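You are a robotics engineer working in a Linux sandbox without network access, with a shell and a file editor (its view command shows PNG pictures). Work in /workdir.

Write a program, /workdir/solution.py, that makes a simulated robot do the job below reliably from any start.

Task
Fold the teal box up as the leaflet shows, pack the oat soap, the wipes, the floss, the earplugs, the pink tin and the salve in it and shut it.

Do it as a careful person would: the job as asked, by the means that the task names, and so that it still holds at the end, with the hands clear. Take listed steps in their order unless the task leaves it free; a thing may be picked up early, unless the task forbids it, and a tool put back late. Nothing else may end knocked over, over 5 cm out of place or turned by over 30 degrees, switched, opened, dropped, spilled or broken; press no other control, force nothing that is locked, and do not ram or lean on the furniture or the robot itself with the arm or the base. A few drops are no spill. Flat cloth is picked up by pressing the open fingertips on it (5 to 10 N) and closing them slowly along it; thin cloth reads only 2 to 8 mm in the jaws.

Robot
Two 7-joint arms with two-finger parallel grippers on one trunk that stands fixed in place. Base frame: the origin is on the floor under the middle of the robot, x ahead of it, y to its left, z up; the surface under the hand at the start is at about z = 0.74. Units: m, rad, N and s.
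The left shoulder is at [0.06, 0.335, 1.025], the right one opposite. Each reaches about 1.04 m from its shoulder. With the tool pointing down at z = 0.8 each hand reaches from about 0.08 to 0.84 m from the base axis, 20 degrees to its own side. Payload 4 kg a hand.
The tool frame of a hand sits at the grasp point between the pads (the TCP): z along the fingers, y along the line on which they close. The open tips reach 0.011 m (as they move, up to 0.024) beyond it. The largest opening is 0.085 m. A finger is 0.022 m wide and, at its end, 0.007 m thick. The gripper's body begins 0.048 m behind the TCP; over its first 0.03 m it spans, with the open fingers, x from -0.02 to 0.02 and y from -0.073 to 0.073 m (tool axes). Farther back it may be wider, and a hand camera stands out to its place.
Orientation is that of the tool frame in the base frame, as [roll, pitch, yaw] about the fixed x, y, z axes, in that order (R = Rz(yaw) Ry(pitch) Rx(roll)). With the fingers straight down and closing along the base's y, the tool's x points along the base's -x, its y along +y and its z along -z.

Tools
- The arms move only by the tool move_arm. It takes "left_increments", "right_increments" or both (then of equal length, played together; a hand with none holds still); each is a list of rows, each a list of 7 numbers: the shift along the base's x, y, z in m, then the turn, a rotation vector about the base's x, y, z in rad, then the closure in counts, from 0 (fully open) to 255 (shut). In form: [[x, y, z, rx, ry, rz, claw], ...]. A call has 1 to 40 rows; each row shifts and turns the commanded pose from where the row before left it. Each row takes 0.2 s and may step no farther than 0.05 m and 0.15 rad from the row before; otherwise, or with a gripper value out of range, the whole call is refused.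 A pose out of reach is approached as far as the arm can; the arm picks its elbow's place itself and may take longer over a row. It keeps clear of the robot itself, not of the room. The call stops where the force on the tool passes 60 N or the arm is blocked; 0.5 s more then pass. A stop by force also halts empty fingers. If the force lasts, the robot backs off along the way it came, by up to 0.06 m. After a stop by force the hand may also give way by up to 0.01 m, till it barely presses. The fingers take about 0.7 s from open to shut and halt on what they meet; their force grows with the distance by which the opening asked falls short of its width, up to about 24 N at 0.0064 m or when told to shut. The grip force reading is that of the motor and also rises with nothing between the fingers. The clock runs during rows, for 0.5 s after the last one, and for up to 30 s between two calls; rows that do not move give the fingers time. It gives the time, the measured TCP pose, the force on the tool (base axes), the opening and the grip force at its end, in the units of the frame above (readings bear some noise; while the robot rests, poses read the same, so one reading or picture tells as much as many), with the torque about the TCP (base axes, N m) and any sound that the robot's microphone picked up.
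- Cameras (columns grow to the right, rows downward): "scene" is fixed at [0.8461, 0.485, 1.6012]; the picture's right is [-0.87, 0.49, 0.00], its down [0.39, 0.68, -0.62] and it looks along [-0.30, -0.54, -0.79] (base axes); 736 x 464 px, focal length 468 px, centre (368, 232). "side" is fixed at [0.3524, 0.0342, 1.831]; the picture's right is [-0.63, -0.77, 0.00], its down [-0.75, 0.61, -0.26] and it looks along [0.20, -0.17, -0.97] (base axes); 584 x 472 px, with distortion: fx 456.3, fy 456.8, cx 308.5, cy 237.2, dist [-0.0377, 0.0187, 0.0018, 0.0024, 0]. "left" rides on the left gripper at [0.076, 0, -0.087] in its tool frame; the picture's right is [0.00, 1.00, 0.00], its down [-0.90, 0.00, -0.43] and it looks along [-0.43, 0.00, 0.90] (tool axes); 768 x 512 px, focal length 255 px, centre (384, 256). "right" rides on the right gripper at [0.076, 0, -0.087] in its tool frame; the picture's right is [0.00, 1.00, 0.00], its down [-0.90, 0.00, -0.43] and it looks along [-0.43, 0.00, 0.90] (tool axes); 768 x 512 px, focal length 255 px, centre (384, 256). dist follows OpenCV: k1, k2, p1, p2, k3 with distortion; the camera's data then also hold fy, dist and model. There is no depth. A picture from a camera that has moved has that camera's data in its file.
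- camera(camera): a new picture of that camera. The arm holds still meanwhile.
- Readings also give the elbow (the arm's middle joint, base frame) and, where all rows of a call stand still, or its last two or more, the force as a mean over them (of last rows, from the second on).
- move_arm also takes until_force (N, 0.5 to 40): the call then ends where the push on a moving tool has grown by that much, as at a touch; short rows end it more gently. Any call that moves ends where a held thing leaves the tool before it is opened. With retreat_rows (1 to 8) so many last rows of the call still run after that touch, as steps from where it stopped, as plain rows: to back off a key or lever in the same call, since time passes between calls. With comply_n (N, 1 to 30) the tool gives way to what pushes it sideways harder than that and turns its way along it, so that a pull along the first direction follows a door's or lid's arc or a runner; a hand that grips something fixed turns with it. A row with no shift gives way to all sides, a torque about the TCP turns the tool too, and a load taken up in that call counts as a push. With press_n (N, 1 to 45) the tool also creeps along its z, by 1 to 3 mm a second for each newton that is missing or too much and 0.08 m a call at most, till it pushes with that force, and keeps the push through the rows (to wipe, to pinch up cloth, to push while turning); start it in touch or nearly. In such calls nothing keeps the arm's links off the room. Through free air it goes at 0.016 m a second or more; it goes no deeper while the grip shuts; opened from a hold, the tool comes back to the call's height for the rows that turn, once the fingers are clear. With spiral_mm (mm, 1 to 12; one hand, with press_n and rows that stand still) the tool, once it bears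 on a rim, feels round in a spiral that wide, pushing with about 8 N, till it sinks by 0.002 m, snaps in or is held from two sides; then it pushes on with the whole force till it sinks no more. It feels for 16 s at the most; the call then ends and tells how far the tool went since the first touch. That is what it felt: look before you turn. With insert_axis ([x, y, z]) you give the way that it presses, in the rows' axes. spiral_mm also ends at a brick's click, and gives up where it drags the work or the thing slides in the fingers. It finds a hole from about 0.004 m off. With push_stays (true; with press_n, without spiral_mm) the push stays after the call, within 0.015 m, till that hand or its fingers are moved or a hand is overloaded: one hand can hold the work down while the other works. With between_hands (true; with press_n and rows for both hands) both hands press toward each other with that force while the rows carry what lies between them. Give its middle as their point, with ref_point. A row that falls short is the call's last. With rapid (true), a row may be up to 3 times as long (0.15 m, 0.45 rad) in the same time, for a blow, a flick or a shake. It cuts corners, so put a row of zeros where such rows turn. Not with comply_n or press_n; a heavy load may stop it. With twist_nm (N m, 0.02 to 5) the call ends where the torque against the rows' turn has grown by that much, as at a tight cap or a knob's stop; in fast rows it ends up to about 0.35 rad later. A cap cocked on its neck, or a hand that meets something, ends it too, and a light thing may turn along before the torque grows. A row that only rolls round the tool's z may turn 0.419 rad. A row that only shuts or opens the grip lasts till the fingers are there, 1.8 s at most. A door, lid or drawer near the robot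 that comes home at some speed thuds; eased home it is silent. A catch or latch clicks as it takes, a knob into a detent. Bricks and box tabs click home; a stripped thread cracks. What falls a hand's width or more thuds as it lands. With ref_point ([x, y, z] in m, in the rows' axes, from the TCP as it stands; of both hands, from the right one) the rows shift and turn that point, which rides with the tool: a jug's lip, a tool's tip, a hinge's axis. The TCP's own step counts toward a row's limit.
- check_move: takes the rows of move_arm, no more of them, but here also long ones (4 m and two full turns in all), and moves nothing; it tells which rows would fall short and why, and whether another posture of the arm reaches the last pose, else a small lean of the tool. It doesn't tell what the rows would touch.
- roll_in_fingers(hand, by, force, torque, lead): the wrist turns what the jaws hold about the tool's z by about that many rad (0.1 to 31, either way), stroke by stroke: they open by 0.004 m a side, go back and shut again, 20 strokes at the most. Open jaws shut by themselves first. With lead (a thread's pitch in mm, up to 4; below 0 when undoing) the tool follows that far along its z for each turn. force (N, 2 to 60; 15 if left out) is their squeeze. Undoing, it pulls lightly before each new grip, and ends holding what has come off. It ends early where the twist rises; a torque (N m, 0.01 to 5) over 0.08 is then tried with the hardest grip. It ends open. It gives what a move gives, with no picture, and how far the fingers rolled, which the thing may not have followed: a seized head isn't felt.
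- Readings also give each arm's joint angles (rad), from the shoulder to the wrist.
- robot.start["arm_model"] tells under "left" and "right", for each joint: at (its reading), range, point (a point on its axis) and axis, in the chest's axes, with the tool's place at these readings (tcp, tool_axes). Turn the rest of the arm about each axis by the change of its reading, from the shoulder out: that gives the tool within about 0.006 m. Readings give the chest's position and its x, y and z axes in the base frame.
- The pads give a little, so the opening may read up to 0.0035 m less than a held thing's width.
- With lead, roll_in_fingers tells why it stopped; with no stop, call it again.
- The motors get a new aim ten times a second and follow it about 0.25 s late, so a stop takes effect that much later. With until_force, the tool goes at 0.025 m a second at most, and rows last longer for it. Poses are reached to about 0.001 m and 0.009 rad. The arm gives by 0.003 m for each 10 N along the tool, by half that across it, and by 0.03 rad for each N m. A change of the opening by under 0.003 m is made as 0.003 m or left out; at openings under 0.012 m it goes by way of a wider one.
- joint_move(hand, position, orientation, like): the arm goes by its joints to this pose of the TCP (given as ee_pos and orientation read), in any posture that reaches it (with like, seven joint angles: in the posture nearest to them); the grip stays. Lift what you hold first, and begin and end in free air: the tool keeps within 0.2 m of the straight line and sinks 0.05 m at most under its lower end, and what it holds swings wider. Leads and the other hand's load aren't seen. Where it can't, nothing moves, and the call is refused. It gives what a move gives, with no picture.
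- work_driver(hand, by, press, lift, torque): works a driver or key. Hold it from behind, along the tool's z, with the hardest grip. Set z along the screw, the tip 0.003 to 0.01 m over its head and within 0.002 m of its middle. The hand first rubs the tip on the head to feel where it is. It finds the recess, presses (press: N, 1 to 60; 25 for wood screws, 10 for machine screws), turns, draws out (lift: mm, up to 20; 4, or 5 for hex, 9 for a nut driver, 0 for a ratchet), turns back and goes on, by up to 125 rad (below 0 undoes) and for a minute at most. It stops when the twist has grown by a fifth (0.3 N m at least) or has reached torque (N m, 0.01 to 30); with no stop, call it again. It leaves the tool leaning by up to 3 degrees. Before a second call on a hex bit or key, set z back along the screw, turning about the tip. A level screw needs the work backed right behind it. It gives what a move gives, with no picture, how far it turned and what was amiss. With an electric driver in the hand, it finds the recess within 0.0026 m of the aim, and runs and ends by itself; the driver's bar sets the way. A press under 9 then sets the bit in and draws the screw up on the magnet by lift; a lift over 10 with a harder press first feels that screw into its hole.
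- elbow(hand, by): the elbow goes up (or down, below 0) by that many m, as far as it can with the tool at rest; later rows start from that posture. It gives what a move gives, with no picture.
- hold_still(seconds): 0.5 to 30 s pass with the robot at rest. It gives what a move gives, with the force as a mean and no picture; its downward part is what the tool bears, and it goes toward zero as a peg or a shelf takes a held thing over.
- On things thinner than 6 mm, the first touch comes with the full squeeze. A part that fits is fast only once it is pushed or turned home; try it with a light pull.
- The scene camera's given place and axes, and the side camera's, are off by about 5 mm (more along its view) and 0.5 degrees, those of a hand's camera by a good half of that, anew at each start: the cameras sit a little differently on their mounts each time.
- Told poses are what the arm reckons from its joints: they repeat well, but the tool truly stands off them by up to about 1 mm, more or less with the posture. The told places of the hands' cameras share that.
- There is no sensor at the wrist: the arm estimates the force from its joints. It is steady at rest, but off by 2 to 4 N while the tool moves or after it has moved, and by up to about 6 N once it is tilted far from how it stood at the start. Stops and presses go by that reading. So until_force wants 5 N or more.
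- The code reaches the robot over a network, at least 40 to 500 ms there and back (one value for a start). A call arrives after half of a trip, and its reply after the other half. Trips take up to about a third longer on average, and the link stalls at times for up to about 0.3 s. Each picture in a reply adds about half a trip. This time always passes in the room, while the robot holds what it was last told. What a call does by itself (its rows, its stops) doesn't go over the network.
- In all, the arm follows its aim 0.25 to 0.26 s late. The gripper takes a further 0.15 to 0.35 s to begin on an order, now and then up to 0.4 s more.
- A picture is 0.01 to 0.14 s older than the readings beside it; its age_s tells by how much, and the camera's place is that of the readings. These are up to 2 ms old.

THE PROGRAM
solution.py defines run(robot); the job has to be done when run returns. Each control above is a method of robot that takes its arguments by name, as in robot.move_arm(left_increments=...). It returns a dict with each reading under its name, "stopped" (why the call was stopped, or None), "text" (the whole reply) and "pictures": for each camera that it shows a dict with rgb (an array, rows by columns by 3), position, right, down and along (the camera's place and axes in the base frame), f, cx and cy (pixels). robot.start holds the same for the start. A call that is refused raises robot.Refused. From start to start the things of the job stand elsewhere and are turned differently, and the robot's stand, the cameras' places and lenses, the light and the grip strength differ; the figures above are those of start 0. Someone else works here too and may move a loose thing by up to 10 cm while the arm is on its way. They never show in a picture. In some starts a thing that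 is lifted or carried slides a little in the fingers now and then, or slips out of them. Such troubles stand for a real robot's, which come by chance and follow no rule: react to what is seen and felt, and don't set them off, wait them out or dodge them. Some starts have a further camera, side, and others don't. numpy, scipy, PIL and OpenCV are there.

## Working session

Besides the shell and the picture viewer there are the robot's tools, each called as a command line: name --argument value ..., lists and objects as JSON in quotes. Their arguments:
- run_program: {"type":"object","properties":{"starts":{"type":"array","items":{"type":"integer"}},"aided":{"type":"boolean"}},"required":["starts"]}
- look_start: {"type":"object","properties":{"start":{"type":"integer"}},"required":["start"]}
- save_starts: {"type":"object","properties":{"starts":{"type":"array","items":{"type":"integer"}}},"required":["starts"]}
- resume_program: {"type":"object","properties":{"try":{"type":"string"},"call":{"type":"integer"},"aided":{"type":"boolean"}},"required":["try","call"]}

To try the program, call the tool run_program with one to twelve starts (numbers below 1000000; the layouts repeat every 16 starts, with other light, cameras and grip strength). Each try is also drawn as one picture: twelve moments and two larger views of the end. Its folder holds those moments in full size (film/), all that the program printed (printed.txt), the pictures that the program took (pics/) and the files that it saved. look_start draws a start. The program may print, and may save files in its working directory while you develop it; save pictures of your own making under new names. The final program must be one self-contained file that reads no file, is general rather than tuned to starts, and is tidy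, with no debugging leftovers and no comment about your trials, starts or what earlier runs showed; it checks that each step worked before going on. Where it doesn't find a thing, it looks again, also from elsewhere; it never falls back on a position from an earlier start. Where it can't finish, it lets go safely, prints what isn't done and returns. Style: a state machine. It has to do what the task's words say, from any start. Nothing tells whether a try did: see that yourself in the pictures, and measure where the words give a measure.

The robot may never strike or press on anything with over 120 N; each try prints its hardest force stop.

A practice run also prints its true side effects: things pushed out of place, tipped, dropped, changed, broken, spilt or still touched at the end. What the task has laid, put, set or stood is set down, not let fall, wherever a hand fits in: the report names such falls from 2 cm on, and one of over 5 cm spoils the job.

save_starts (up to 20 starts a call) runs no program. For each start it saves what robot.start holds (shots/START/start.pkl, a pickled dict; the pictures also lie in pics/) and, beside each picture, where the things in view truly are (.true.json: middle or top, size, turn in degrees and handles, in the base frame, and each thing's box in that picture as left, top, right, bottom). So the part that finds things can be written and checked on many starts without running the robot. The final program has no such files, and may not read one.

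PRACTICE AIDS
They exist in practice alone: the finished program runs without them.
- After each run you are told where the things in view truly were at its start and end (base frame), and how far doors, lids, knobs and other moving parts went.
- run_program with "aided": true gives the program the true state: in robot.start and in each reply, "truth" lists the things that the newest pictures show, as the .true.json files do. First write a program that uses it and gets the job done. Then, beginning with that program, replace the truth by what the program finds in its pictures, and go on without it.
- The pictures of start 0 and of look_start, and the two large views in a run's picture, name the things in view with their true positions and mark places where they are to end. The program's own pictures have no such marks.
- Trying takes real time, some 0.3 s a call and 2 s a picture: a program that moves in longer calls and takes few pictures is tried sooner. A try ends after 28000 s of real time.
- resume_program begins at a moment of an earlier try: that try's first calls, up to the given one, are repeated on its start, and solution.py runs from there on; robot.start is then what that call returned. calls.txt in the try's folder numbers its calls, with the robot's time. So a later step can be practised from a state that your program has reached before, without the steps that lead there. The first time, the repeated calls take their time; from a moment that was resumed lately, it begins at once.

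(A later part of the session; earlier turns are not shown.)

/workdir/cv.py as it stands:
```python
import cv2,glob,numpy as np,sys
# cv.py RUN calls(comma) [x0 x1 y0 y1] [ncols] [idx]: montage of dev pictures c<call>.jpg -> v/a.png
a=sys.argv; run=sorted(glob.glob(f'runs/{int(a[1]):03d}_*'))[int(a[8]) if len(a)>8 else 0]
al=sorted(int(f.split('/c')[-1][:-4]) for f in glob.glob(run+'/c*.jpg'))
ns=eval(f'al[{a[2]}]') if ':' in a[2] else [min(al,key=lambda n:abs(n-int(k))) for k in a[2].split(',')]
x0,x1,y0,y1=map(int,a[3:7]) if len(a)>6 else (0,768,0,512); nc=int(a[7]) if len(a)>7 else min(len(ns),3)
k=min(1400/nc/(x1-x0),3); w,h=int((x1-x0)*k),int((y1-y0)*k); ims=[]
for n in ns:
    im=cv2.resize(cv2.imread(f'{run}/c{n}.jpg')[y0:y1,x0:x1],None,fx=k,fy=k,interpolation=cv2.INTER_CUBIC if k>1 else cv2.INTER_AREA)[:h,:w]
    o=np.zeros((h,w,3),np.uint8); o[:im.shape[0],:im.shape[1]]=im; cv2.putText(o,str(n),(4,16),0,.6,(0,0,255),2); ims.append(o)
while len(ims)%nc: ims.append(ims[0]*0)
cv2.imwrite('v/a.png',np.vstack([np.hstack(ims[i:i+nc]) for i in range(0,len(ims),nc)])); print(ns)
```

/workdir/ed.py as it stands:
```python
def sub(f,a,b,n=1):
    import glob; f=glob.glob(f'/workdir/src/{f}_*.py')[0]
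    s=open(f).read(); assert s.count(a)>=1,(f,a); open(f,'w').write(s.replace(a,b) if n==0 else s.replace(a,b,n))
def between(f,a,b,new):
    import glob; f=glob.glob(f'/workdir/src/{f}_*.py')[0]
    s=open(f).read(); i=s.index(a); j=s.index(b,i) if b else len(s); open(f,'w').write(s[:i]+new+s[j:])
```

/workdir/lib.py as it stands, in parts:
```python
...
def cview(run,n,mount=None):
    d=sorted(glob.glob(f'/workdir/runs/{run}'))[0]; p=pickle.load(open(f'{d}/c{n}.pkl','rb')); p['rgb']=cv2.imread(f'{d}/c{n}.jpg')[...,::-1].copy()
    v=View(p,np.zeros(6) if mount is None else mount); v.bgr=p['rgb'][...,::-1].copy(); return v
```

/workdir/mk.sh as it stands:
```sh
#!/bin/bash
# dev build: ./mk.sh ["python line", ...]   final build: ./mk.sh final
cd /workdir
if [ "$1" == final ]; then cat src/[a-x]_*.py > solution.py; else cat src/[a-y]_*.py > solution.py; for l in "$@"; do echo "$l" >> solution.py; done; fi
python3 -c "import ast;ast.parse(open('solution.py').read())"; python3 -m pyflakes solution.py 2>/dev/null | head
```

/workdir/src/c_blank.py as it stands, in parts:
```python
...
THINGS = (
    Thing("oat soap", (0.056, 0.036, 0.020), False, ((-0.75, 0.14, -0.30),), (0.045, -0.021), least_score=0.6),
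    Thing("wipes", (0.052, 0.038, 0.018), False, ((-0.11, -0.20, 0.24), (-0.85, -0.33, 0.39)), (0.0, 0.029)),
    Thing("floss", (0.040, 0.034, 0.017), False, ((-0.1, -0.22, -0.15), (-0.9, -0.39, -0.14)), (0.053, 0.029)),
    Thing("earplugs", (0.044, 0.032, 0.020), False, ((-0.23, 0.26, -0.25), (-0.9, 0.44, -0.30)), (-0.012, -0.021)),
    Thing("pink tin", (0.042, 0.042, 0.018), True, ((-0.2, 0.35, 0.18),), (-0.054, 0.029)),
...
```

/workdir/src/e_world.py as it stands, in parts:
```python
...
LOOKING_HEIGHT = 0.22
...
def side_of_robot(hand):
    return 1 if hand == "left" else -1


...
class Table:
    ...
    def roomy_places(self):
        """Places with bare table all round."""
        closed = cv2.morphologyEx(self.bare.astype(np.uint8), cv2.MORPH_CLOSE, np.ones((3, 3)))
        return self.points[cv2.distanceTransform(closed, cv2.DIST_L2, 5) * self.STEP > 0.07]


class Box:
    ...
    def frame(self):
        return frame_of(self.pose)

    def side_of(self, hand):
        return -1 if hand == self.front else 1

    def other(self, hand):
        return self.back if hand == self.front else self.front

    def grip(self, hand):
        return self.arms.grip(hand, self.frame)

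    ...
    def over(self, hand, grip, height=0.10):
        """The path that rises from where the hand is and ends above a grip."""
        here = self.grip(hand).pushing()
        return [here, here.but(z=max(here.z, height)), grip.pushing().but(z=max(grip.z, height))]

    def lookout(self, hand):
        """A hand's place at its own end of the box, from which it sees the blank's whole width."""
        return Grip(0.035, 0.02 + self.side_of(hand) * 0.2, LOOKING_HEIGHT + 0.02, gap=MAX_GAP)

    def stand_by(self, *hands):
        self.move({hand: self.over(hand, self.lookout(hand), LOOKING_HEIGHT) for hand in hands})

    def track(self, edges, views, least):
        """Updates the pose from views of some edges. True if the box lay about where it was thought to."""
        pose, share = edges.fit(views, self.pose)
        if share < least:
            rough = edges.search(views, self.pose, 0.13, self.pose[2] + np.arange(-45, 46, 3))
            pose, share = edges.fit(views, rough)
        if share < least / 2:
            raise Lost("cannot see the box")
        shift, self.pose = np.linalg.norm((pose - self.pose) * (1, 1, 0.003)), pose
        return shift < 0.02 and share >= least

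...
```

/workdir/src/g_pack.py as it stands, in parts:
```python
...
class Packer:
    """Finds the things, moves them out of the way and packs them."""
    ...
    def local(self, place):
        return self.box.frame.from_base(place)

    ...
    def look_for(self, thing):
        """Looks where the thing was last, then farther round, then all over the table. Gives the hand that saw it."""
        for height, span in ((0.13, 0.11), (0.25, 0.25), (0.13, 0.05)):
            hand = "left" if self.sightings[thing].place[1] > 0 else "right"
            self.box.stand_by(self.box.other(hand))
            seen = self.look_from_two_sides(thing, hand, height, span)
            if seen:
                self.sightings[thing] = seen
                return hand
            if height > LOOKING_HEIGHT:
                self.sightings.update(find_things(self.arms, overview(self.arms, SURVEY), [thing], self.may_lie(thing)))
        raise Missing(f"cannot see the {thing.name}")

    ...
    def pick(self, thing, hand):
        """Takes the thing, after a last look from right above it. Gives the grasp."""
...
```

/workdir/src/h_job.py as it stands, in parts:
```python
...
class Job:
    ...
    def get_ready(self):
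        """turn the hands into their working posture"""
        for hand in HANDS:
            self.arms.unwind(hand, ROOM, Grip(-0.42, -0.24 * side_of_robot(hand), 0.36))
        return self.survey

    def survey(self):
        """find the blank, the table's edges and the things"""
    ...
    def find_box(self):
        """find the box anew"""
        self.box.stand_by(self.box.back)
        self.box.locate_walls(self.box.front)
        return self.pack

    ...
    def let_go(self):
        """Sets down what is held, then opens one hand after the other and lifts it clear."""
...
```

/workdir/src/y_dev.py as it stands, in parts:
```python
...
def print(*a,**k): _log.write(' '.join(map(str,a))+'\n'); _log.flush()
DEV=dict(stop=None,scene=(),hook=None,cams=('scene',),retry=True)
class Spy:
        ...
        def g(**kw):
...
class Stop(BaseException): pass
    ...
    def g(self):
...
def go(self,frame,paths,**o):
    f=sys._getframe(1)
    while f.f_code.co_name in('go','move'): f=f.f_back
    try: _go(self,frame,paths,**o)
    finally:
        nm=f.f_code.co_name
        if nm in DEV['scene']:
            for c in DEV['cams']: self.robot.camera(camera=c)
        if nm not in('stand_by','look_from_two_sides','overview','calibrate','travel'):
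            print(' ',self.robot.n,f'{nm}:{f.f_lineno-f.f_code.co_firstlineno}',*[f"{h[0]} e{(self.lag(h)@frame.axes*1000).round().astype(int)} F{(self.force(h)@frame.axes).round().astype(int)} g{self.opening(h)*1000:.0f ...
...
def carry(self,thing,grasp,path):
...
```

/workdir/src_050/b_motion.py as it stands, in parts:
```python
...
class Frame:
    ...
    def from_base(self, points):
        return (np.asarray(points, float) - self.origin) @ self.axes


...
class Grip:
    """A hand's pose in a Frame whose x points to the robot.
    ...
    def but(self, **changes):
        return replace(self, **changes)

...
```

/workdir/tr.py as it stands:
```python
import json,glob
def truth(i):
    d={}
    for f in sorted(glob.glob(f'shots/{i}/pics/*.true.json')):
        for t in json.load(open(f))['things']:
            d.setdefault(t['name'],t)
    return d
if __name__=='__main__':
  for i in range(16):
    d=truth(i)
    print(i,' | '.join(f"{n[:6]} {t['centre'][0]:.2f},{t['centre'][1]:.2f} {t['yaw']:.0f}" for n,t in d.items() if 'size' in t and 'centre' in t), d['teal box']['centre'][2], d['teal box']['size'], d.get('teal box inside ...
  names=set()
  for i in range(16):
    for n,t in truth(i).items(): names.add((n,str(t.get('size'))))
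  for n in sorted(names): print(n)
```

```bash
cd /workdir && ./ll | grep -A22 'DROP salve' | cut -c1-230; ls runs/054_start27/c*.jpg | sed 's/.*c//; s/.jpg//' | sort -n | tail -22 | tr '\n' ' '; cat lib.py; cat ds.py | head -30
```

```text
The DROP salve at [-0.085 0.069 0.12] -> [-0.053 -0.026 0.02] yaw 173.0 tilt 92
Failed to pack the things: injected slip
== find_box call 470 t 803 (527,089) 178 bw=21 fw=90 iw=87 lbe=89 llw=88 ls=91 l=-1 wt=92
 472 locate_walls:4 l e[0 0 0] F[-1 0 1] g85 (527,089) 178 fw=90 iw=87 l=-1 lf=50 rbe=90 rlw=88 rs=91 wt=92
 # fit 1 z [0.5285 0.089 178.0542] 1.0 err [-1.5 -0.1] 0.1
== pack call 473 t 807 (527,089) 178 fw=90 iw=87 l=-1 lf=50 rbe=90 rlw=88 rs=91 wt=92
 # see salve None None
 >> 482 move_arm left hand out of reach, approached as far as the arm can: row 5 (row 5: the arm would meet the other arm; short by 0.012 m and 0.0 rad)
 >> 483 move_arm left hand out of reach, approached as far as the arm can: row 1 (row 1: the arm would meet the other arm; short by 0.013 m and 0.017 rad)
Failed to pack the things: a hand did not get where it was sent: out of reach
== find_box call 487 t 822 (527,089) 178 bw=21 lbe=89 llw=88 ls=91 l=-1 lf=50 rbe=90 rlw=88
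 489 locate_walls:4 l e[1 1 0] F[-1 0 0] g85 (527,089) 178 fw=90 iw=87 l=-1 lf=50 rbe=90 rlw=88 rs=91 wt=92
 # fit 1 z [0.5282 0.0891 178.0366] 1.0 err [-1.2 -0.1] 0.0
== pack call 490 t 825 (527,089) 178 fw=90 iw=87 l=-1 lf=50 rbe=90 rlw=88 rs=91 wt=92
 # see salve None None
 >> 499 move_arm left hand out of reach, approached as far as the arm can: row 5 (row 5: the arm would meet the other arm; short by 0.015 m and 0.0 rad)
 >> 500 move_arm left hand out of reach, approached as far as the arm can: row 1 (row 1: the arm would meet the other arm; short by 0.014 m and 0.0 rad)
Failed to pack the things: a hand did not get where it was sent: out of reach
== find_box call 504 t 840 (527,089) 178 bw=21 lbe=89 llw=88 ls=91 l=-1 lf=50 rbe=90 rlw=88
 506 locate_walls:4 l e[1 1 -1] F[-1 1 0] g85 (527,089) 178 fw=90 iw=87 l=-1 lf=50 rbe=90 rlw=88 rs=91 wt=92
 # fit 1 z [0.5291 0.089 178.0214] 1.0 err [-2.1 -0.] 0.0
== pack call 507 t 844 (527,089) 178 fw=90 iw=87 l=-1 lf=50 rbe=90 rlw=88 rs=91 wt=92
 # see salve None None
440 442 444 453 456 458 460 466 473 476 478 481 490 493 495 498 507 510 512 515 524 525 import glob,json,cv2,numpy as np
exec(''.join(open(f).read() for f in sorted(glob.glob('/workdir/src/[a-e]_*.py'))))
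from tr import truth
np.set_printoptions(precision=4,suppress=True,linewidth=200)
def pic(f):
    c=json.load(open(f[:-4]+'.json')); c['rgb']=cv2.imread(f)[...,::-1].copy(); return c
def views(run,mounts):
    out=[]
    for f in sorted(glob.glob(run+'/pics/*t.png'),key=lambda f:int(f.split('/')[-1].split('_')[0])):
        h=f.split('_')[-1][:-4]; p=pic(f); v=View(p,mounts[h]); v.hand=h; v.file=f; v.bgr=p['rgb'][...,::-1].copy(); out.append(v)
    return out
def true_pose(T):
    """box pose from all listed pivots (flat blank)"""
    b=T['teal box']; L={'front wall':(0,-.1032),'wall top':(0,-.1330),'inner wall':(0,-.1630),'back wall':(0,.1031),'lid':(0,.2011),'lid flap':(0,.2949),'right side':(.118,0),'left side':(-.118,0)}
    P=[(0,0)];Q=[b['centre'][:2]]
    for n,p in L.items():
        if 'teal box '+n in T: P.append(p);Q.append(T['teal box '+n]['centre'][:2])
    P=np.array(P);Q=np.array(Q)
    return least_squares(lambda v:(v[:2]+turned(P,v[2])-Q).ravel(),[*b['centre'][:2],b['yaw']%360]).x
import pickle
def cview(run,n,mount=None):
    d=sorted(glob.glob(f'/workdir/runs/{run}'))[0]; p=pickle.load(open(f'{d}/c{n}.pkl','rb')); p['rgb']=cv2.imread(f'{d}/c{n}.jpg')[...,::-1].copy()
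    v=View(p,np.zeros(6) if mount is None else mount); v.bgr=p['rgb'][...,::-1].copy(); return v
from lib import *
import re
def dataset(pattern):
    out=[]
    for run in sorted(glob.glob('runs/'+pattern)):
        L=open(run+'/log.txt').read().split('\n'); lastn=0; M={h:np.zeros(6) for h in HANDS}
        for i,l in enumerate(L):
            m=re.match(r'  (\d+) (\w+):\d+ ([lr]) ',l)
            if m: lastn,lastf,lasth=int(m[1]),m[2],m[3]
            if '# fit' in l and l.count('[')==4:
                a=re.findall(r'\[([^\]]*)\]',l); M=dict(zip(HANDS,[np.array(x.split(),float)/1e3 for x in a[2:]]))
            m=re.match(r'  # see ([a-z ]+) \[([^\]]*)\] (\d+) (\S+) sc (\S+) err \[([^\]]*)\]',l)
            if m:
                place=np.array(m[2].split(),float); err=np.array(m[6].split(),float)/1e3
                if np.abs(err).max()>.005: continue
                nx=next((re.match(r'  (\d+) (\w+):(\d+) ([lr]) ',k) for k in L[i+1:] if re.match(r'  \d+ \w+:',k)),None)
                if lastf=='locate_walls' and '# see' in L[i-1] or '# fit 1 z' in L[i-1]: kind,ns,h='box',[lastn+1],lasth
                elif nx and nx[2]=='pick' and nx[3]=='8': kind,ns,h='look',[int(nx[1])-3,int(nx[1])-1],nx[4]
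                elif nx and nx[2]=='pick' and nx[3]=='14': kind,ns,h='hover',[int(nx[1])-1],nx[4]
                else: continue
                if all(glob.glob(f'{run}/c{n}.jpg') for n in ns):
                    out.append(dict(run=run[5:],thing=next(t for t in THINGS if t.name==m[1]),place=place,yaw=int(m[3]),score=float(m[5]),kind=kind,ns=ns,mount=M['left' if h=='l' else 'right']))
    return out
def face(d,v,pad=0.012):
    t=d['thing']; u,w=np.meshgrid(np.arange(-.04,.04,.0008),np.arange(-.03,.03,.0008))
    xy=d['place'][:2]+turned(np.dstack([u,w]),d['yaw']); P=np.dstack([xy,np.full(u.shape,d['place'][2]+t.size[2]/2)])
    inside=(np.hypot(u,w)<t.size[0]/2-.003) if t.round else (abs(u)<t.size[0]/2-.003)&(abs(w)<t.size[1]/2-.003)
    return P,inside
```

```bash
cd /workdir && python3 cv.py 54 473,476,478,481 234 534 30 280 4
```

```text
[473, 476, 478, 481]
```

View /workdir/v/a.png

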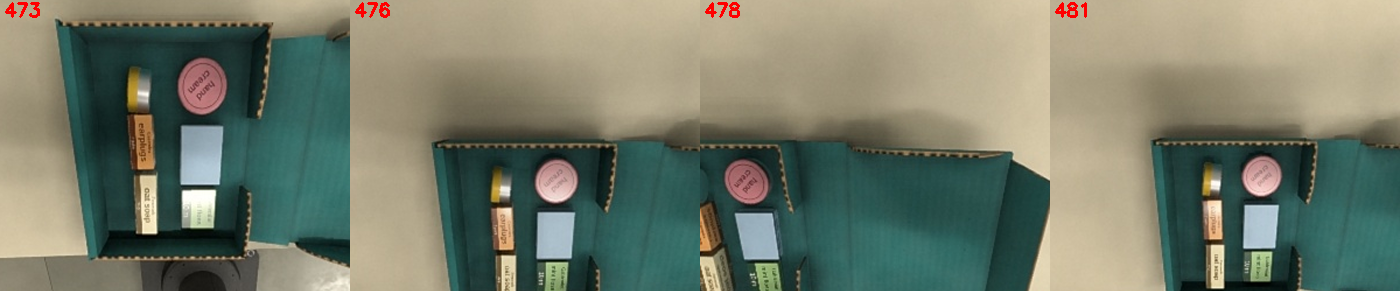

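```bash
cd /workdir && python3 - <<'EOF'
from ed import *
sub('g','self.box.stand_by(self.box.other(hand))','self.box.step_aside(self.box.other(hand))')
sub('e','''    def track(self''','''    def step_aside(self, hand):
        """Takes a hand well over to its own side, so that the other one has the middle of the table."""
        x, y, _ = self.frame.from_base([0.48, 0.36 * side_of_robot(hand), 0])
        self.go(hand, *self.over(hand, self.lookout(hand).but(x=x, y=y), LOOKING_HEIGHT))

    def track(self''')
sub('h','self.box.stand_by(self.box.back)','self.box.step_aside(self.box.back)')
sub('y',"if nm not in('stand_by',","if nm not in('step_aside','stand_by',")
EOF
cat > x_tumble.py <<'EOF'
_lts=Packer.look_from_two_sides
def lts(self,thing,hand,height,span):
    r=_lts(self,thing,hand,height,span); t=SPY.T[thing.name]
    print('DATA',json.dumps(dict(thing=thing.name,ns=[SPY.n-2,SPY.n],mount=self.arms.mounts[hand].tolist(),last=self.sightings[thing].place.tolist(),centre=list(t['centre']),yaw=t['yaw'],tilt=t['tilt'],found=bool(r)))); return r
import json
Packer.look_from_two_sides=lts
def hook(job):
    job.get_ready(); job.survey(); P=job.packer; rng=np.random.default_rng(int(SPY.start['left_ee_pos'][0]*1e5))
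    for thing in THINGS[::-1]:
        for k in range(4 if thing.round else 2):
            try:
                hand=P.look_for(thing); g=P.pick(thing,hand)
                x,y,_=P.local([.55,(.36+.04*rng.standard_normal())*side_of_robot(hand),0]) if k==0 else P.local(P.sightings[thing].place)
                ps=P.table.roomy_places(); ok=(np.abs(ps[:,1])>.25)&(ps[:,1]*side_of_robot(hand)>0)&(ps[:,0]>P.table.near+.13)&(ps[:,0]<.66)
                for o,s in P.sightings.items(): ok&=(np.linalg.norm(ps-s.place,axis=1)>.11)|(o is thing)
                ps=ps[ok]; x,y,_=P.local(ps[np.argmin(np.linalg.norm(ps-[.56,.4*side_of_robot(hand),.74],axis=1))])
                top=Grip(x,y,.07,180,lean_y=P.box.side_of(hand)*rng.uniform(50,70))
                P.carry(thing,g,[g.grip.but(z=.08),top.but(lean_y=0),top]); P.box.go(hand,*[top.but(gap=.07)]*4,top.but(z=.15,gap=.085,lean_y=0)); P.held=None
            except Trouble as t:
                print('Failed to x:',t); job.let_go()
                if isinstance(t,Missing): break
        else:
            try: P.look_for(thing)
            except Trouble as t: print('Failed to x:',t)
        P.sightings[thing]=replace(P.sightings[thing],place=np.array(SPY.T[thing.name]['centre']))
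    raise Stop
DEV['hook']=hook
EOF
./mk.sh "$(cat x_tumble.py)"
```

```text
(no output)
```

run_program --starts '[32,33,104]' --aided true

```text
start 32: the program ran to its end; ended at 434 s after 248 calls; force stops 0; side effects: mini soap was dropped, not set down; mini wipes was dropped, not set down; mini floss was dropped, not set down; mini plugs was dropped, not set down; mini cream was dropped, not set down; mini salve was dropped, not set down; picture: runs/055_start32/film.png
truly, at the start (base frame, m): teal box middle [0.527, 0.05, 0.741], turned 168.0 degrees; oat soap middle [0.656, 0.291, 0.75], turned 105.0 degrees; teal box inside top [0.527, 0.048, 0.743], turned 168.0 degrees; wipes middle [0.77, 0.168, 0.749], turned 94.0 degrees; floss middle [0.525, 0.338, 0.748], turned -18.0 degrees; earplugs middle [0.725, -0.45, 0.75], turned -140.0 degrees; pink tin middle [0.694, -0.181, 0.749], turned 90.0 degrees; salve middle [0.453, -0.306, 0.749], turned -8.0 degrees; teal box inner wall middle [0.561, 0.209, 0.741], turned to -0.0 degrees (shut 90.0, open 0.0); teal box wall top middle [0.555, 0.18, 0.741], turned to -0.0 degrees (shut 90.0, open 0.0); teal box front wall middle [0.549, 0.151, 0.741], turned to -0.0 degrees (shut 90.0, open 0.0); teal box right front ear middle [0.433, 0.175, 0.741], turned to -0.0 degrees (shut 90.0, open 0.0); teal box lid middle [0.484, -0.147, 0.741], turned to -0.0 degrees (shut 90.0, open 0.0); teal box right lid wing middle [0.379, -0.127, 0.741], turned to 0.0 degrees (shut 90.0, open 0.0); teal box lid flap middle [0.465, -0.238, 0.741], turned to 0.0 degrees (shut 90.0, open 0.0); teal box left front ear middle [0.664, 0.125, 0.741], turned to -0.0 degrees (shut 90.0, open 0.0)
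truly, at the end (base frame, m): teal box middle [0.527, 0.05, 0.741], turned 168.0 degrees; oat soap middle [0.657, 0.32, 0.758], turned 167.0 degrees; teal box inside top [0.527, 0.048, 0.743], turned 168.0 degrees; wipes middle [0.574, 0.417, 0.759], turned 168.0 degrees; floss middle [0.547, 0.344, 0.748], turned -12.0 degrees; earplugs middle [0.585, -0.32, 0.75], turned 167.0 degrees; pink tin middle [0.537, -0.485, 0.749], turned -103.0 degrees; salve middle [0.578, -0.218, 0.752], turned 10.0 degrees; teal box inner wall middle [0.561, 0.209, 0.741], turned to -0.0 degrees (shut 90.0, open 0.0); teal box wall top middle [0.555, 0.18, 0.741], turned to -0.0 degrees (shut 90.0, open 0.0); teal box front wall middle [0.549, 0.151, 0.741], turned to -0.0 degrees (shut 90.0, open 0.0); teal box left front ear middle [0.664, 0.125, 0.741], turned to -0.0 degrees (shut 90.0, open 0.0); teal box right front ear middle [0.433, 0.175, 0.741], turned to -0.0 degrees (shut 90.0, open 0.0); teal box lid flap middle [0.465, -0.238, 0.741], turned to 0.0 degrees (shut 90.0, open 0.0); teal box lid middle [0.484, -0.147, 0.741], turned to -0.0 degrees (shut 90.0, open 0.0); teal box left lid wing middle [0.589, -0.173, 0.741], turned to -0.0 degrees (shut 90.0, open 0.0)
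truly, parts that move: teal box inner wall turns from 90 (shut) to 0 (open) degrees: -0 at the start, -0 to -0 on the way, -0 at the end; teal box wall top turns from 90 (shut) to 0 (open) degrees: -0 at the start, -0 to -0 on the way, -0 at the end; teal box front wall turns from 90 (shut) to 0 (open) degrees: -0 at the start, -0 to -0 on the way, -0 at the end; teal box right front ear turns from 90 (shut) to 0 (open) degrees: -0 at the start, -0 to -0 on the way, -0 at the end; teal box lid turns from 90 (shut) to 0 (open) degrees: -0 at the start, -0 to -0 on the way, -0 at the end; teal box right lid wing turns from 90 (shut) to 0 (open) degrees: 0 at the start, 0 to 0 on the way, 0 at the end; teal box lid flap turns from 90 (shut) to 0 (open) degrees: 0 at the start, 0 to 0 on the way, 0 at the end; teal box left front ear turns from 90 (shut) to 0 (open) degrees: -0 at the start, -0 to -0 on the way, -0 at the end

start 33: the program ran to its end; ended at 486 s after 311 calls; force stops 0; side effects: mini soap was dropped, not set down; mini wipes was dropped, not set down; mini floss was dropped, not set down; mini plugs was dropped, not set down; oat soap was let fall 8 cm into its place; wipes was let fall 9 cm into its place; picture: runs/055_start33/film.png
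truly, at the start (base frame, m): teal box middle [0.478, -0.006, 0.741], turned 22.0 degrees; oat soap middle [0.326, 0.403, 0.75], turned 115.0 degrees; teal box inside top [0.478, -0.005, 0.743], turned 22.0 degrees; wipes middle [0.525, 0.462, 0.749], turned 96.0 degrees; floss middle [0.493, 0.351, 0.748], turned -109.0 degrees; earplugs middle [0.527, -0.398, 0.75], turned -104.0 degrees; pink tin middle [0.572, -0.275, 0.749], turned -78.0 degrees; salve middle [0.38, -0.274, 0.749], turned 119.0 degrees; teal box right lid wing middle [0.501, 0.224, 0.741], turned to 0.0 degrees (shut 90.0, open 0.0); teal box inner wall middle [0.539, -0.157, 0.741], turned to -0.0 degrees (shut 90.0, open 0.0); teal box wall top middle [0.528, -0.13, 0.741], turned to -0.0 degrees (shut 90.0, open 0.0); teal box lid flap middle [0.368, 0.267, 0.741], turned to 0.0 degrees (shut 90.0, open 0.0); teal box front wall middle [0.517, -0.102, 0.741], turned to -0.0 degrees (shut 90.0, open 0.0); teal box right back ear middle [0.549, 0.133, 0.741], turned to 0.0 degrees (shut 90.0, open 0.0); teal box left front ear middle [0.407, -0.145, 0.741], turned to -0.0 degrees (shut 90.0, open 0.0); teal box lid middle [0.403, 0.18, 0.741], turned to 0.0 degrees (shut 90.0, open 0.0)
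truly, at the end (base frame, m): 
truly, parts that move: teal box right lid wing turns from 90 (shut) to 0 (open) degrees: 0 at the start, 0 to 0 on the way, 0 at the end; teal box inner wall turns from 90 (shut) to 0 (open) degrees: -0 at the start, -0 to -0 on the way, -0 at the end; teal box wall top turns from 90 (shut) to 0 (open) degrees: -0 at the start, -0 to -0 on the way, -0 at the end; teal box lid flap turns from 90 (shut) to 0 (open) degrees: 0 at the start, 0 to 0 on the way, 0 at the end; teal box front wall turns from 90 (shut) to 0 (open) degrees: -0 at the start, -0 to -0 on the way, -0 at the end; teal box right back ear turns from 90 (shut) to 0 (open) degrees: 0 at the start, 0 to 0 on the way, 0 at the end; teal box left front ear turns from 90 (shut) to 0 (open) degrees: -0 at the start, -0 to -0 on the way, -0 at the end; teal box lid turns from 90 (shut) to 0 (open) degrees: 0 at the start, 0 to 0 on the way, 0 at the end

start 104: the program ran to its end; ended at 384 s after 217 calls; force stops 0; side effects: mini soap was dropped, not set down; mini wipes was dropped, not set down; mini floss was dropped, not set down; mini plugs was dropped, not set down; mini cream was dropped, not set down; mini salve was dropped, not set down; picture: runs/055_start104/film.png
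truly, at the start (base frame, m): teal box middle [0.479, 0.194, 0.741], turned 149.0 degrees; oat soap middle [0.559, 0.444, 0.75], turned -121.0 degrees; teal box inside top [0.478, 0.193, 0.743], turned 149.0 degrees; wipes middle [0.735, 0.228, 0.749], turned -37.0 degrees; floss middle [0.647, 0.532, 0.748], turned 64.0 degrees; earplugs middle [0.594, -0.223, 0.75], turned 131.0 degrees; pink tin middle [0.45, -0.316, 0.749], turned -134.0 degrees; salve middle [0.482, -0.146, 0.749], turned 68.0 degrees; teal box inner wall middle [0.563, 0.333, 0.741], turned to -0.0 degrees (shut 90.0, open 0.0); teal box wall top middle [0.548, 0.308, 0.741], turned to -0.0 degrees (shut 90.0, open 0.0); teal box right front ear middle [0.431, 0.343, 0.741], turned to -0.0 degrees (shut 90.0, open 0.0); teal box front wall middle [0.533, 0.283, 0.741], turned to -0.0 degrees (shut 90.0, open 0.0); teal box left lid wing middle [0.464, -0.036, 0.741], turned to 0.0 degrees (shut 90.0, open 0.0); teal box left back ear middle [0.527, 0.046, 0.741], turned to 0.0 degrees (shut 90.0, open 0.0); teal box right side middle [0.378, 0.256, 0.741], turned to 0.0 degrees (shut 90.0, open 0.0); teal box left front ear middle [0.633, 0.221, 0.741], turned to -0.0 degrees (shut 90.0, open 0.0)
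truly, at the end (base frame, m): 
truly, parts that move: teal box inner wall turns from 90 (shut) to 0 (open) degrees: -0 at the start, -0 to -0 on the way, -0 at the end; teal box wall top turns from 90 (shut) to 0 (open) degrees: -0 at the start, -0 to -0 on the way, -0 at the end; teal box right front ear turns from 90 (shut) to 0 (open) degrees: -0 at the start, -0 to -0 on the way, -0 at the end; teal box front wall turns from 90 (shut) to 0 (open) degrees: -0 at the start, -0 to -0 on the way, -0 at the end; teal box left lid wing turns from 90 (shut) to 0 (open) degrees: 0 at the start, 0 to 0 on the way, 0 at the end; teal box left back ear turns from 90 (shut) to 0 (open) degrees: 0 at the start, 0 to 0 on the way, 0 at the end; teal box right side turns from 90 (shut) to 0 (open) degrees: 0 at the start, 0 to 0 on the way, 0 at the end; teal box left front ear turns from 90 (shut) to 0 (open) degrees: -0 at the start, -0 to -0 on the way, -0 at the end
```

```bash
cd /workdir && ./lp | grep -v '# plan\|^END' | sed 's/\[0\.[0-9]* -\?0\.[0-9]* 0\.[0-9]*\]//' | cut -c1-110
```

```text
#### runs/055_start104
 # see salve  0 0.018 f0.000 sc 1.15 err [4. -1. 0.] tilt 0
 # see salve  0 0.018 f0.000 sc 1.39 err [4. -3. 0.] tilt 0
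 # see salve None None
 # see salve None None
 # see salve None None
! cannot see the salve
 # see pink tin  0 0.018 f0.000 sc 1.30 err [3. -1. 0.] tilt 0
 # see pink tin  0 0.018 f0.000 sc 1.34 err [2. -3. 0.] tilt 0
 # see pink tin None None
 # see pink tin None None
 # see pink tin None None
! cannot see the pink tin
 # see earplugs  132 0.02 f0.000 sc 1.22 err [3. -2. 0.] tilt 0
 # see earplugs  132 0.02 f0.000 sc 1.32 err [2. -3. 0.] tilt 0
 # see earplugs  150 0.032 f0.000 sc 1.33 err [3. -1. 0.] tilt 90
 # see earplugs  150 0.032 f0.000 sc 1.28 err [2. -2. 0.] tilt 90
 # see earplugs  159 0.02 f0.000 sc 1.46 err [45. 30. -61.] tilt 33
 # see floss  63 0.017 f0.000 sc 1.32 err [1. 2. 1.] tilt 0
 # see floss  63 0.017 f0.000 sc 1.28 err [-0. 0. 1.] tilt 0
 # see floss  150 0.017 f0.000 sc 1.17 err [-66. -195. 1.] tilt 0
 # see floss  150 0.017 f0.000 sc 1.31 err [-68. -194. 1.] tilt 0
 # see floss  150 0.034 f0.000 sc 1.10 err [-86. -223. 9.] tilt 0
 # see wipes  144 0.018 f0.000 sc 1.35 err [1. 2. 0.] tilt 0
 # see wipes  144 0.018 f0.000 sc 1.40 err [1. 2. 0.] tilt 0
 # see wipes  150 0.018 f0.000 sc 1.46 err [-132. 150. 0.] tilt 0
 # see wipes  150 0.018 f0.000 sc 1.45 err [-133. 149. 0.] tilt 0
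! a hand did not get where it was sent: out of reach
 # see wipes  150 0.018 f0.000 sc 1.43 err [-131. 151. 0.] tilt 0
 # see oat soap  60 0.02 f0.000 sc 0.85 err [1. 1. 0.] tilt 0
 # see oat soap  60 0.02 f0.000 sc 0.92 err [-1. 0. 0.] tilt 0
 # see oat soap  141 0.02 f0.000 sc 0.72 err [-11. -49. 0.] tilt 0
#### runs/055_start32
 # see salve  0 0.018 f0.000 sc 1.24 err [2. 2. 0.] tilt 0
 # see salve  0 0.018 f0.000 sc 1.39 err [1. 1. 0.] tilt 0
 # see salve None None
 # see salve None None
 # see salve None None
! cannot see the salve
 # see pink tin  0 0.018 f0.000 sc 1.44 err [2. 1. 0.] tilt 0
 # see pink tin  0 0.018 f0.000 sc 1.39 err [2. 1. 0.] tilt 0
 # see pink tin None None
! cannot see the pink tin in the same place as before
 # see pink tin  0 0.018 f0.000 sc 1.45 err [3. 1. 0.] tilt 0
 # see pink tin  0 0.018 f0.000 sc 1.36 err [2. 1. 0.] tilt 0
 # see pink tin None None
 # see pink tin None None
 # see pink tin None None
! cannot see the pink tin
 # see earplugs  39 0.02 f0.000 sc 1.38 err [1. 1. 0.] tilt 0
 # see earplugs  42 0.02 f0.000 sc 1.29 err [-1. 2. 0.] tilt 0
 # see earplugs  168 0.02 f0.000 sc 1.43 err [14. 61. -65.] tilt 66
 # see earplugs  168 0.02 f0.000 sc 1.41 err [14. 60. -65.] tilt 66
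 # see earplugs  168 0.02 f0.000 sc 1.39 err [1. 2. 0.] tilt 0
 # see floss  162 0.017 f0.000 sc 1.26 err [3. 4. 1.] tilt 0
 # see floss  162 0.017 f0.000 sc 1.33 err [1. 3. 1.] tilt 0
 # see floss  168 0.017 f0.000 sc 1.45 err [1. 2. 1.] tilt 180
 # see floss  168 0.017 f0.000 sc 1.42 err [0. 3. 1.] tilt 180
 # see floss  168 0.017 f0.000 sc 1.17 err [2. 2. 1.] tilt 0
 # see wipes  93 0.018 f0.000 sc 1.35 err [2. 4. 0.] tilt 0
 # see wipes  93 0.018 f0.000 sc 1.37 err [4. 0. 0.] tilt 0
 # see wipes  174 0.018 f0.000 sc 1.16 err [2. 3. 0.] tilt 0
 # see wipes  171 0.018 f0.000 sc 1.38 err [1. 3. 0.] tilt 0
 # see wipes  168 0.038 f0.000 sc 1.22 err [2. 3. 0.] tilt 90
 # see oat soap  105 0.02 f0.000 sc 0.90 err [2. 3. 0.] tilt 0
 # see oat soap  105 0.02 f0.000 sc 0.81 err [3. 1. 0.] tilt 0
! a hand did not get where it was sent: out of reach
 # see oat soap  105 0.02 f0.000 sc 0.91 err [2. 3. 0.] tilt 0
 # see oat soap  105 0.02 f0.000 sc 0.80 err [4. 1. 0.] tilt 0
#### runs/055_start33
 # see salve  0 0.018 f0.000 sc 1.15 err [3. 1. 0.] tilt 0
 # see salve  0 0.018 f0.000 sc 1.40 err [2. 0. 0.] tilt 0
! a hand did not get where it was sent: out of reach
 # see salve  0 0.018 f0.000 sc 1.16 err [2. -2. 0.] tilt 0
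 # see salve  0 0.018 f0.000 sc 1.39 err [2. -2. 0.] tilt 0
! a hand did not get where it was sent: out of reach
 # see salve  0 0.018 f0.000 sc 1.15 err [2. -2. 0.] tilt 0
 # see salve  0 0.018 f0.000 sc 1.40 err [2. -1. 0.] tilt 0
! a hand did not get where it was sent: out of reach
 # see salve  0 0.018 f0.000 sc 1.15 err [3. -1. 0.] tilt 0
 # see salve  0 0.018 f0.000 sc 1.40 err [2. -1. 0.] tilt 0
! a hand did not get where it was sent: out of reach
 # see salve  0 0.018 f0.000 sc 1.15 err [2. -2. 0.] tilt 0
 # see pink tin  0 0.018 f0.000 sc 1.42 err [1. 0. 0.] tilt 0
 # see pink tin  0 0.018 f0.000 sc 1.39 err [1. -1. 0.] tilt 0
! a hand did not get where it was sent: out of reach
 # see pink tin  0 0.018 f0.000 sc 1.42 err [2. 0. 0.] tilt 0
 # see pink tin  0 0.018 f0.000 sc 1.39 err [1. -1. 0.] tilt 0
! a hand did not get where it was sent: out of reach
 # see pink tin  0 0.018 f0.000 sc 1.41 err [2. -0. 0.] tilt 0
 # see pink tin  0 0.018 f0.000 sc 1.39 err [1. -1. 0.] tilt 0
! a hand did not get where it was sent: out of reach
 # see pink tin  0 0.018 f0.000 sc 1.42 err [2. 0. 0.] tilt 0
 # see pink tin  0 0.018 f0.000 sc 1.38 err [2. -1. 0.] tilt 0
! a hand did not get where it was sent: out of reach
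 # see pink tin  0 0.018 f0.000 sc 1.41 err [2. -2. 0.] tilt 0
 # see earplugs  78 0.02 f0.000 sc 1.26 err [2. 0. 0.] tilt 0
 # see earplugs  75 0.02 f0.000 sc 1.28 err [-0. 1. 0.] tilt 0
 # see earplugs  24 0.02 f0.000 sc 1.41 err [-24. 58. -65.] tilt 55
 # see earplugs  21 0.02 f0.000 sc 1.42 err [-24. 56. -65.] tilt 55
 # see earplugs  21 0.02 f0.000 sc 1.29 err [-0. -0. 0.] tilt 0
 # see floss  72 0.017 f0.000 sc 1.36 err [-0. 2. 1.] tilt 0
 # see floss  72 0.017 f0.000 sc 1.25 err [-1. 0. 1.] tilt 0
 # see floss  21 0.017 f0.000 sc 1.43 err [0. 0. 1.] tilt 180
 # see floss  21 0.017 f0.000 sc 1.40 err [-1. 1. 1.] tilt 180
 # see floss  12 0.017 f0.000 sc 1.35 err [1. 1. 1.] tilt 0
 # see wipes  96 0.018 f0.000 sc 1.38 err [-0. 2. 0.] tilt 0
 # see wipes  96 0.018 f0.000 sc 1.42 err [-1. -1. 0.] tilt 0
 # see wipes  24 0.038 f0.000 sc 1.26 err [-1. 1. 0.] tilt 90
 # see wipes  21 0.038 f0.000 sc 1.28 err [-2. 1. 0.] tilt 90
 # see wipes  21 0.018 f0.000 sc 1.43 err [24. -44. -63.] tilt 25
 # see oat soap  114 0.02 f0.000 sc 0.86 err [1. 2. 0.] tilt 0
 # see oat soap  114 0.02 f0.000 sc 0.76 err [2. 2. 0.] tilt 0
 # see oat soap  24 0.036 f0.000 sc 0.70 err [192. -92. 8.] tilt 0
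 # see oat soap None None
 # see oat soap None None
 # see oat soap None None
! cannot see the oat soap
```

```bash
cd /workdir && cat > t9.py <<'EOF'
from lib import *
def data(pat):
    out=[]
    for run in sorted(glob.glob('runs/'+pat)):
        for l in open(run+'/log.txt'):
            if l.startswith('DATA'):
                d=json.loads(l[5:]); d['run']=run[5:]; d['thing']=next(t for t in THINGS if t.name==d['thing']); out.append(d)
    return out
if __name__=='__main__':
    ims=[]; seen=set()
    for d in data('055*'):
        k=(d['run'],d['thing'].name)
        if not d['found'] and k not in seen:
            seen.add(k); print(k,d['ns'],np.round(d['last'],3),d['centre'],d['tilt'])
            for n in d['ns']:
                v=cview(d['run'],n); im=v.bgr[:300,134:634].copy(); im=cv2.resize(im,(350,210),interpolation=cv2.INTER_AREA); ims.append(im)
    while len(ims)%4: ims.append(ims[0]*0)
    cv2.imwrite('v/a.png',np.vstack([np.hstack(ims[i:i+4]) for i in range(0,len(ims),4)]))
EOF
python3 t9.py
```

```text
('055_start104', 'salve') [23, 25] [ 0.551 -0.416  0.749] [0.671, -0.218, 0.749] 180
('055_start104', 'pink tin') [69, 71] [ 0.549 -0.418  0.749] [0.594, -0.336, 0.749] 180
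('055_start32', 'salve') [23, 25] [ 0.556 -0.419  0.749] [0.578, -0.218, 0.752] 180
('055_start32', 'pink tin') [92, 94] [ 0.556 -0.419  0.749] [0.537, -0.485, 0.749] 180
('055_start33', 'oat soap') [292, 294] [0.497 0.364 0.758] [0.326, 0.403, 0.75] 0
```

View /workdir/v/a.png

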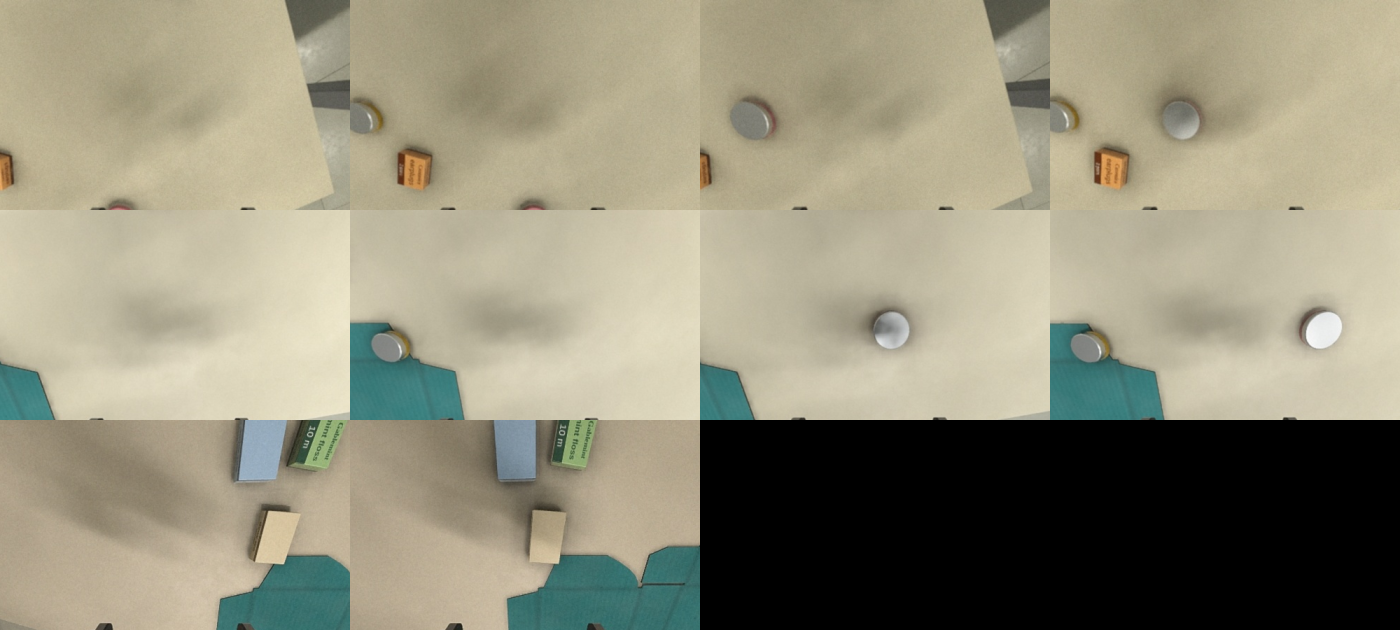

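```bash
cd /workdir && ls && ls src && wc -l src/*.py && cat mk.sh && cat t9.py
```

```text
cs.py
cv.py
ds.py
ed.py
fin.py
fitc.py
hinge.py
lib.py
lib0.py
lint.py
ll
lp
m.py
mk.sh
mock.py
old
pics
pm.py
runs
sc.py
shots
sm
solution.py
src
src_050
start0
t1.py
t2.py
t3.py
t4.py
t5.py
t9.py
tr.py
v
vis.py
x_tumble.py
a_head.py
b_motion.py
c_blank.py
d_vision.py
e_world.py
f_fold.py
g_pack.py
h_job.py
y_dev.py
   41 src/a_head.py
  225 src/b_motion.py
   63 src/c_blank.py
  255 src/d_vision.py
  180 src/e_world.py
  350 src/f_fold.py
  264 src/g_pack.py
  203 src/h_job.py
  147 src/y_dev.py
 1728 total
#!/bin/bash
# dev build: ./mk.sh ["python line", ...]   final build: ./mk.sh final
cd /workdir
if [ "$1" == final ]; then cat src/[a-x]_*.py > solution.py; else cat src/[a-y]_*.py > solution.py; for l in "$@"; do echo "$l" >> solution.py; done; fi
python3 -c "import ast;ast.parse(open('solution.py').read())"; python3 -m pyflakes solution.py 2>/dev/null | head
from lib import *
def data(pat):
    out=[]
    for run in sorted(glob.glob('runs/'+pat)):
        for l in open(run+'/log.txt'):
            if l.startswith('DATA'):
                d=json.loads(l[5:]); d['run']=run[5:]; d['thing']=next(t for t in THINGS if t.name==d['thing']); out.append(d)
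    return out
if __name__=='__main__':
    ims=[]; seen=set()
    for d in data('055*'):
        k=(d['run'],d['thing'].name)
        if not d['found'] and k not in seen:
            seen.add(k); print(k,d['ns'],np.round(d['last'],3),d['centre'],d['tilt'])
            for n in d['ns']:
                v=cview(d['run'],n); im=v.bgr[:300,134:634].copy(); im=cv2.resize(im,(350,210),interpolation=cv2.INTER_AREA); ims.append(im)
    while len(ims)%4: ims.append(ims[0]*0)
    cv2.imwrite('v/a.png',np.vstack([np.hstack(ims[i:i+4]) for i in range(0,len(ims),4)]))
```

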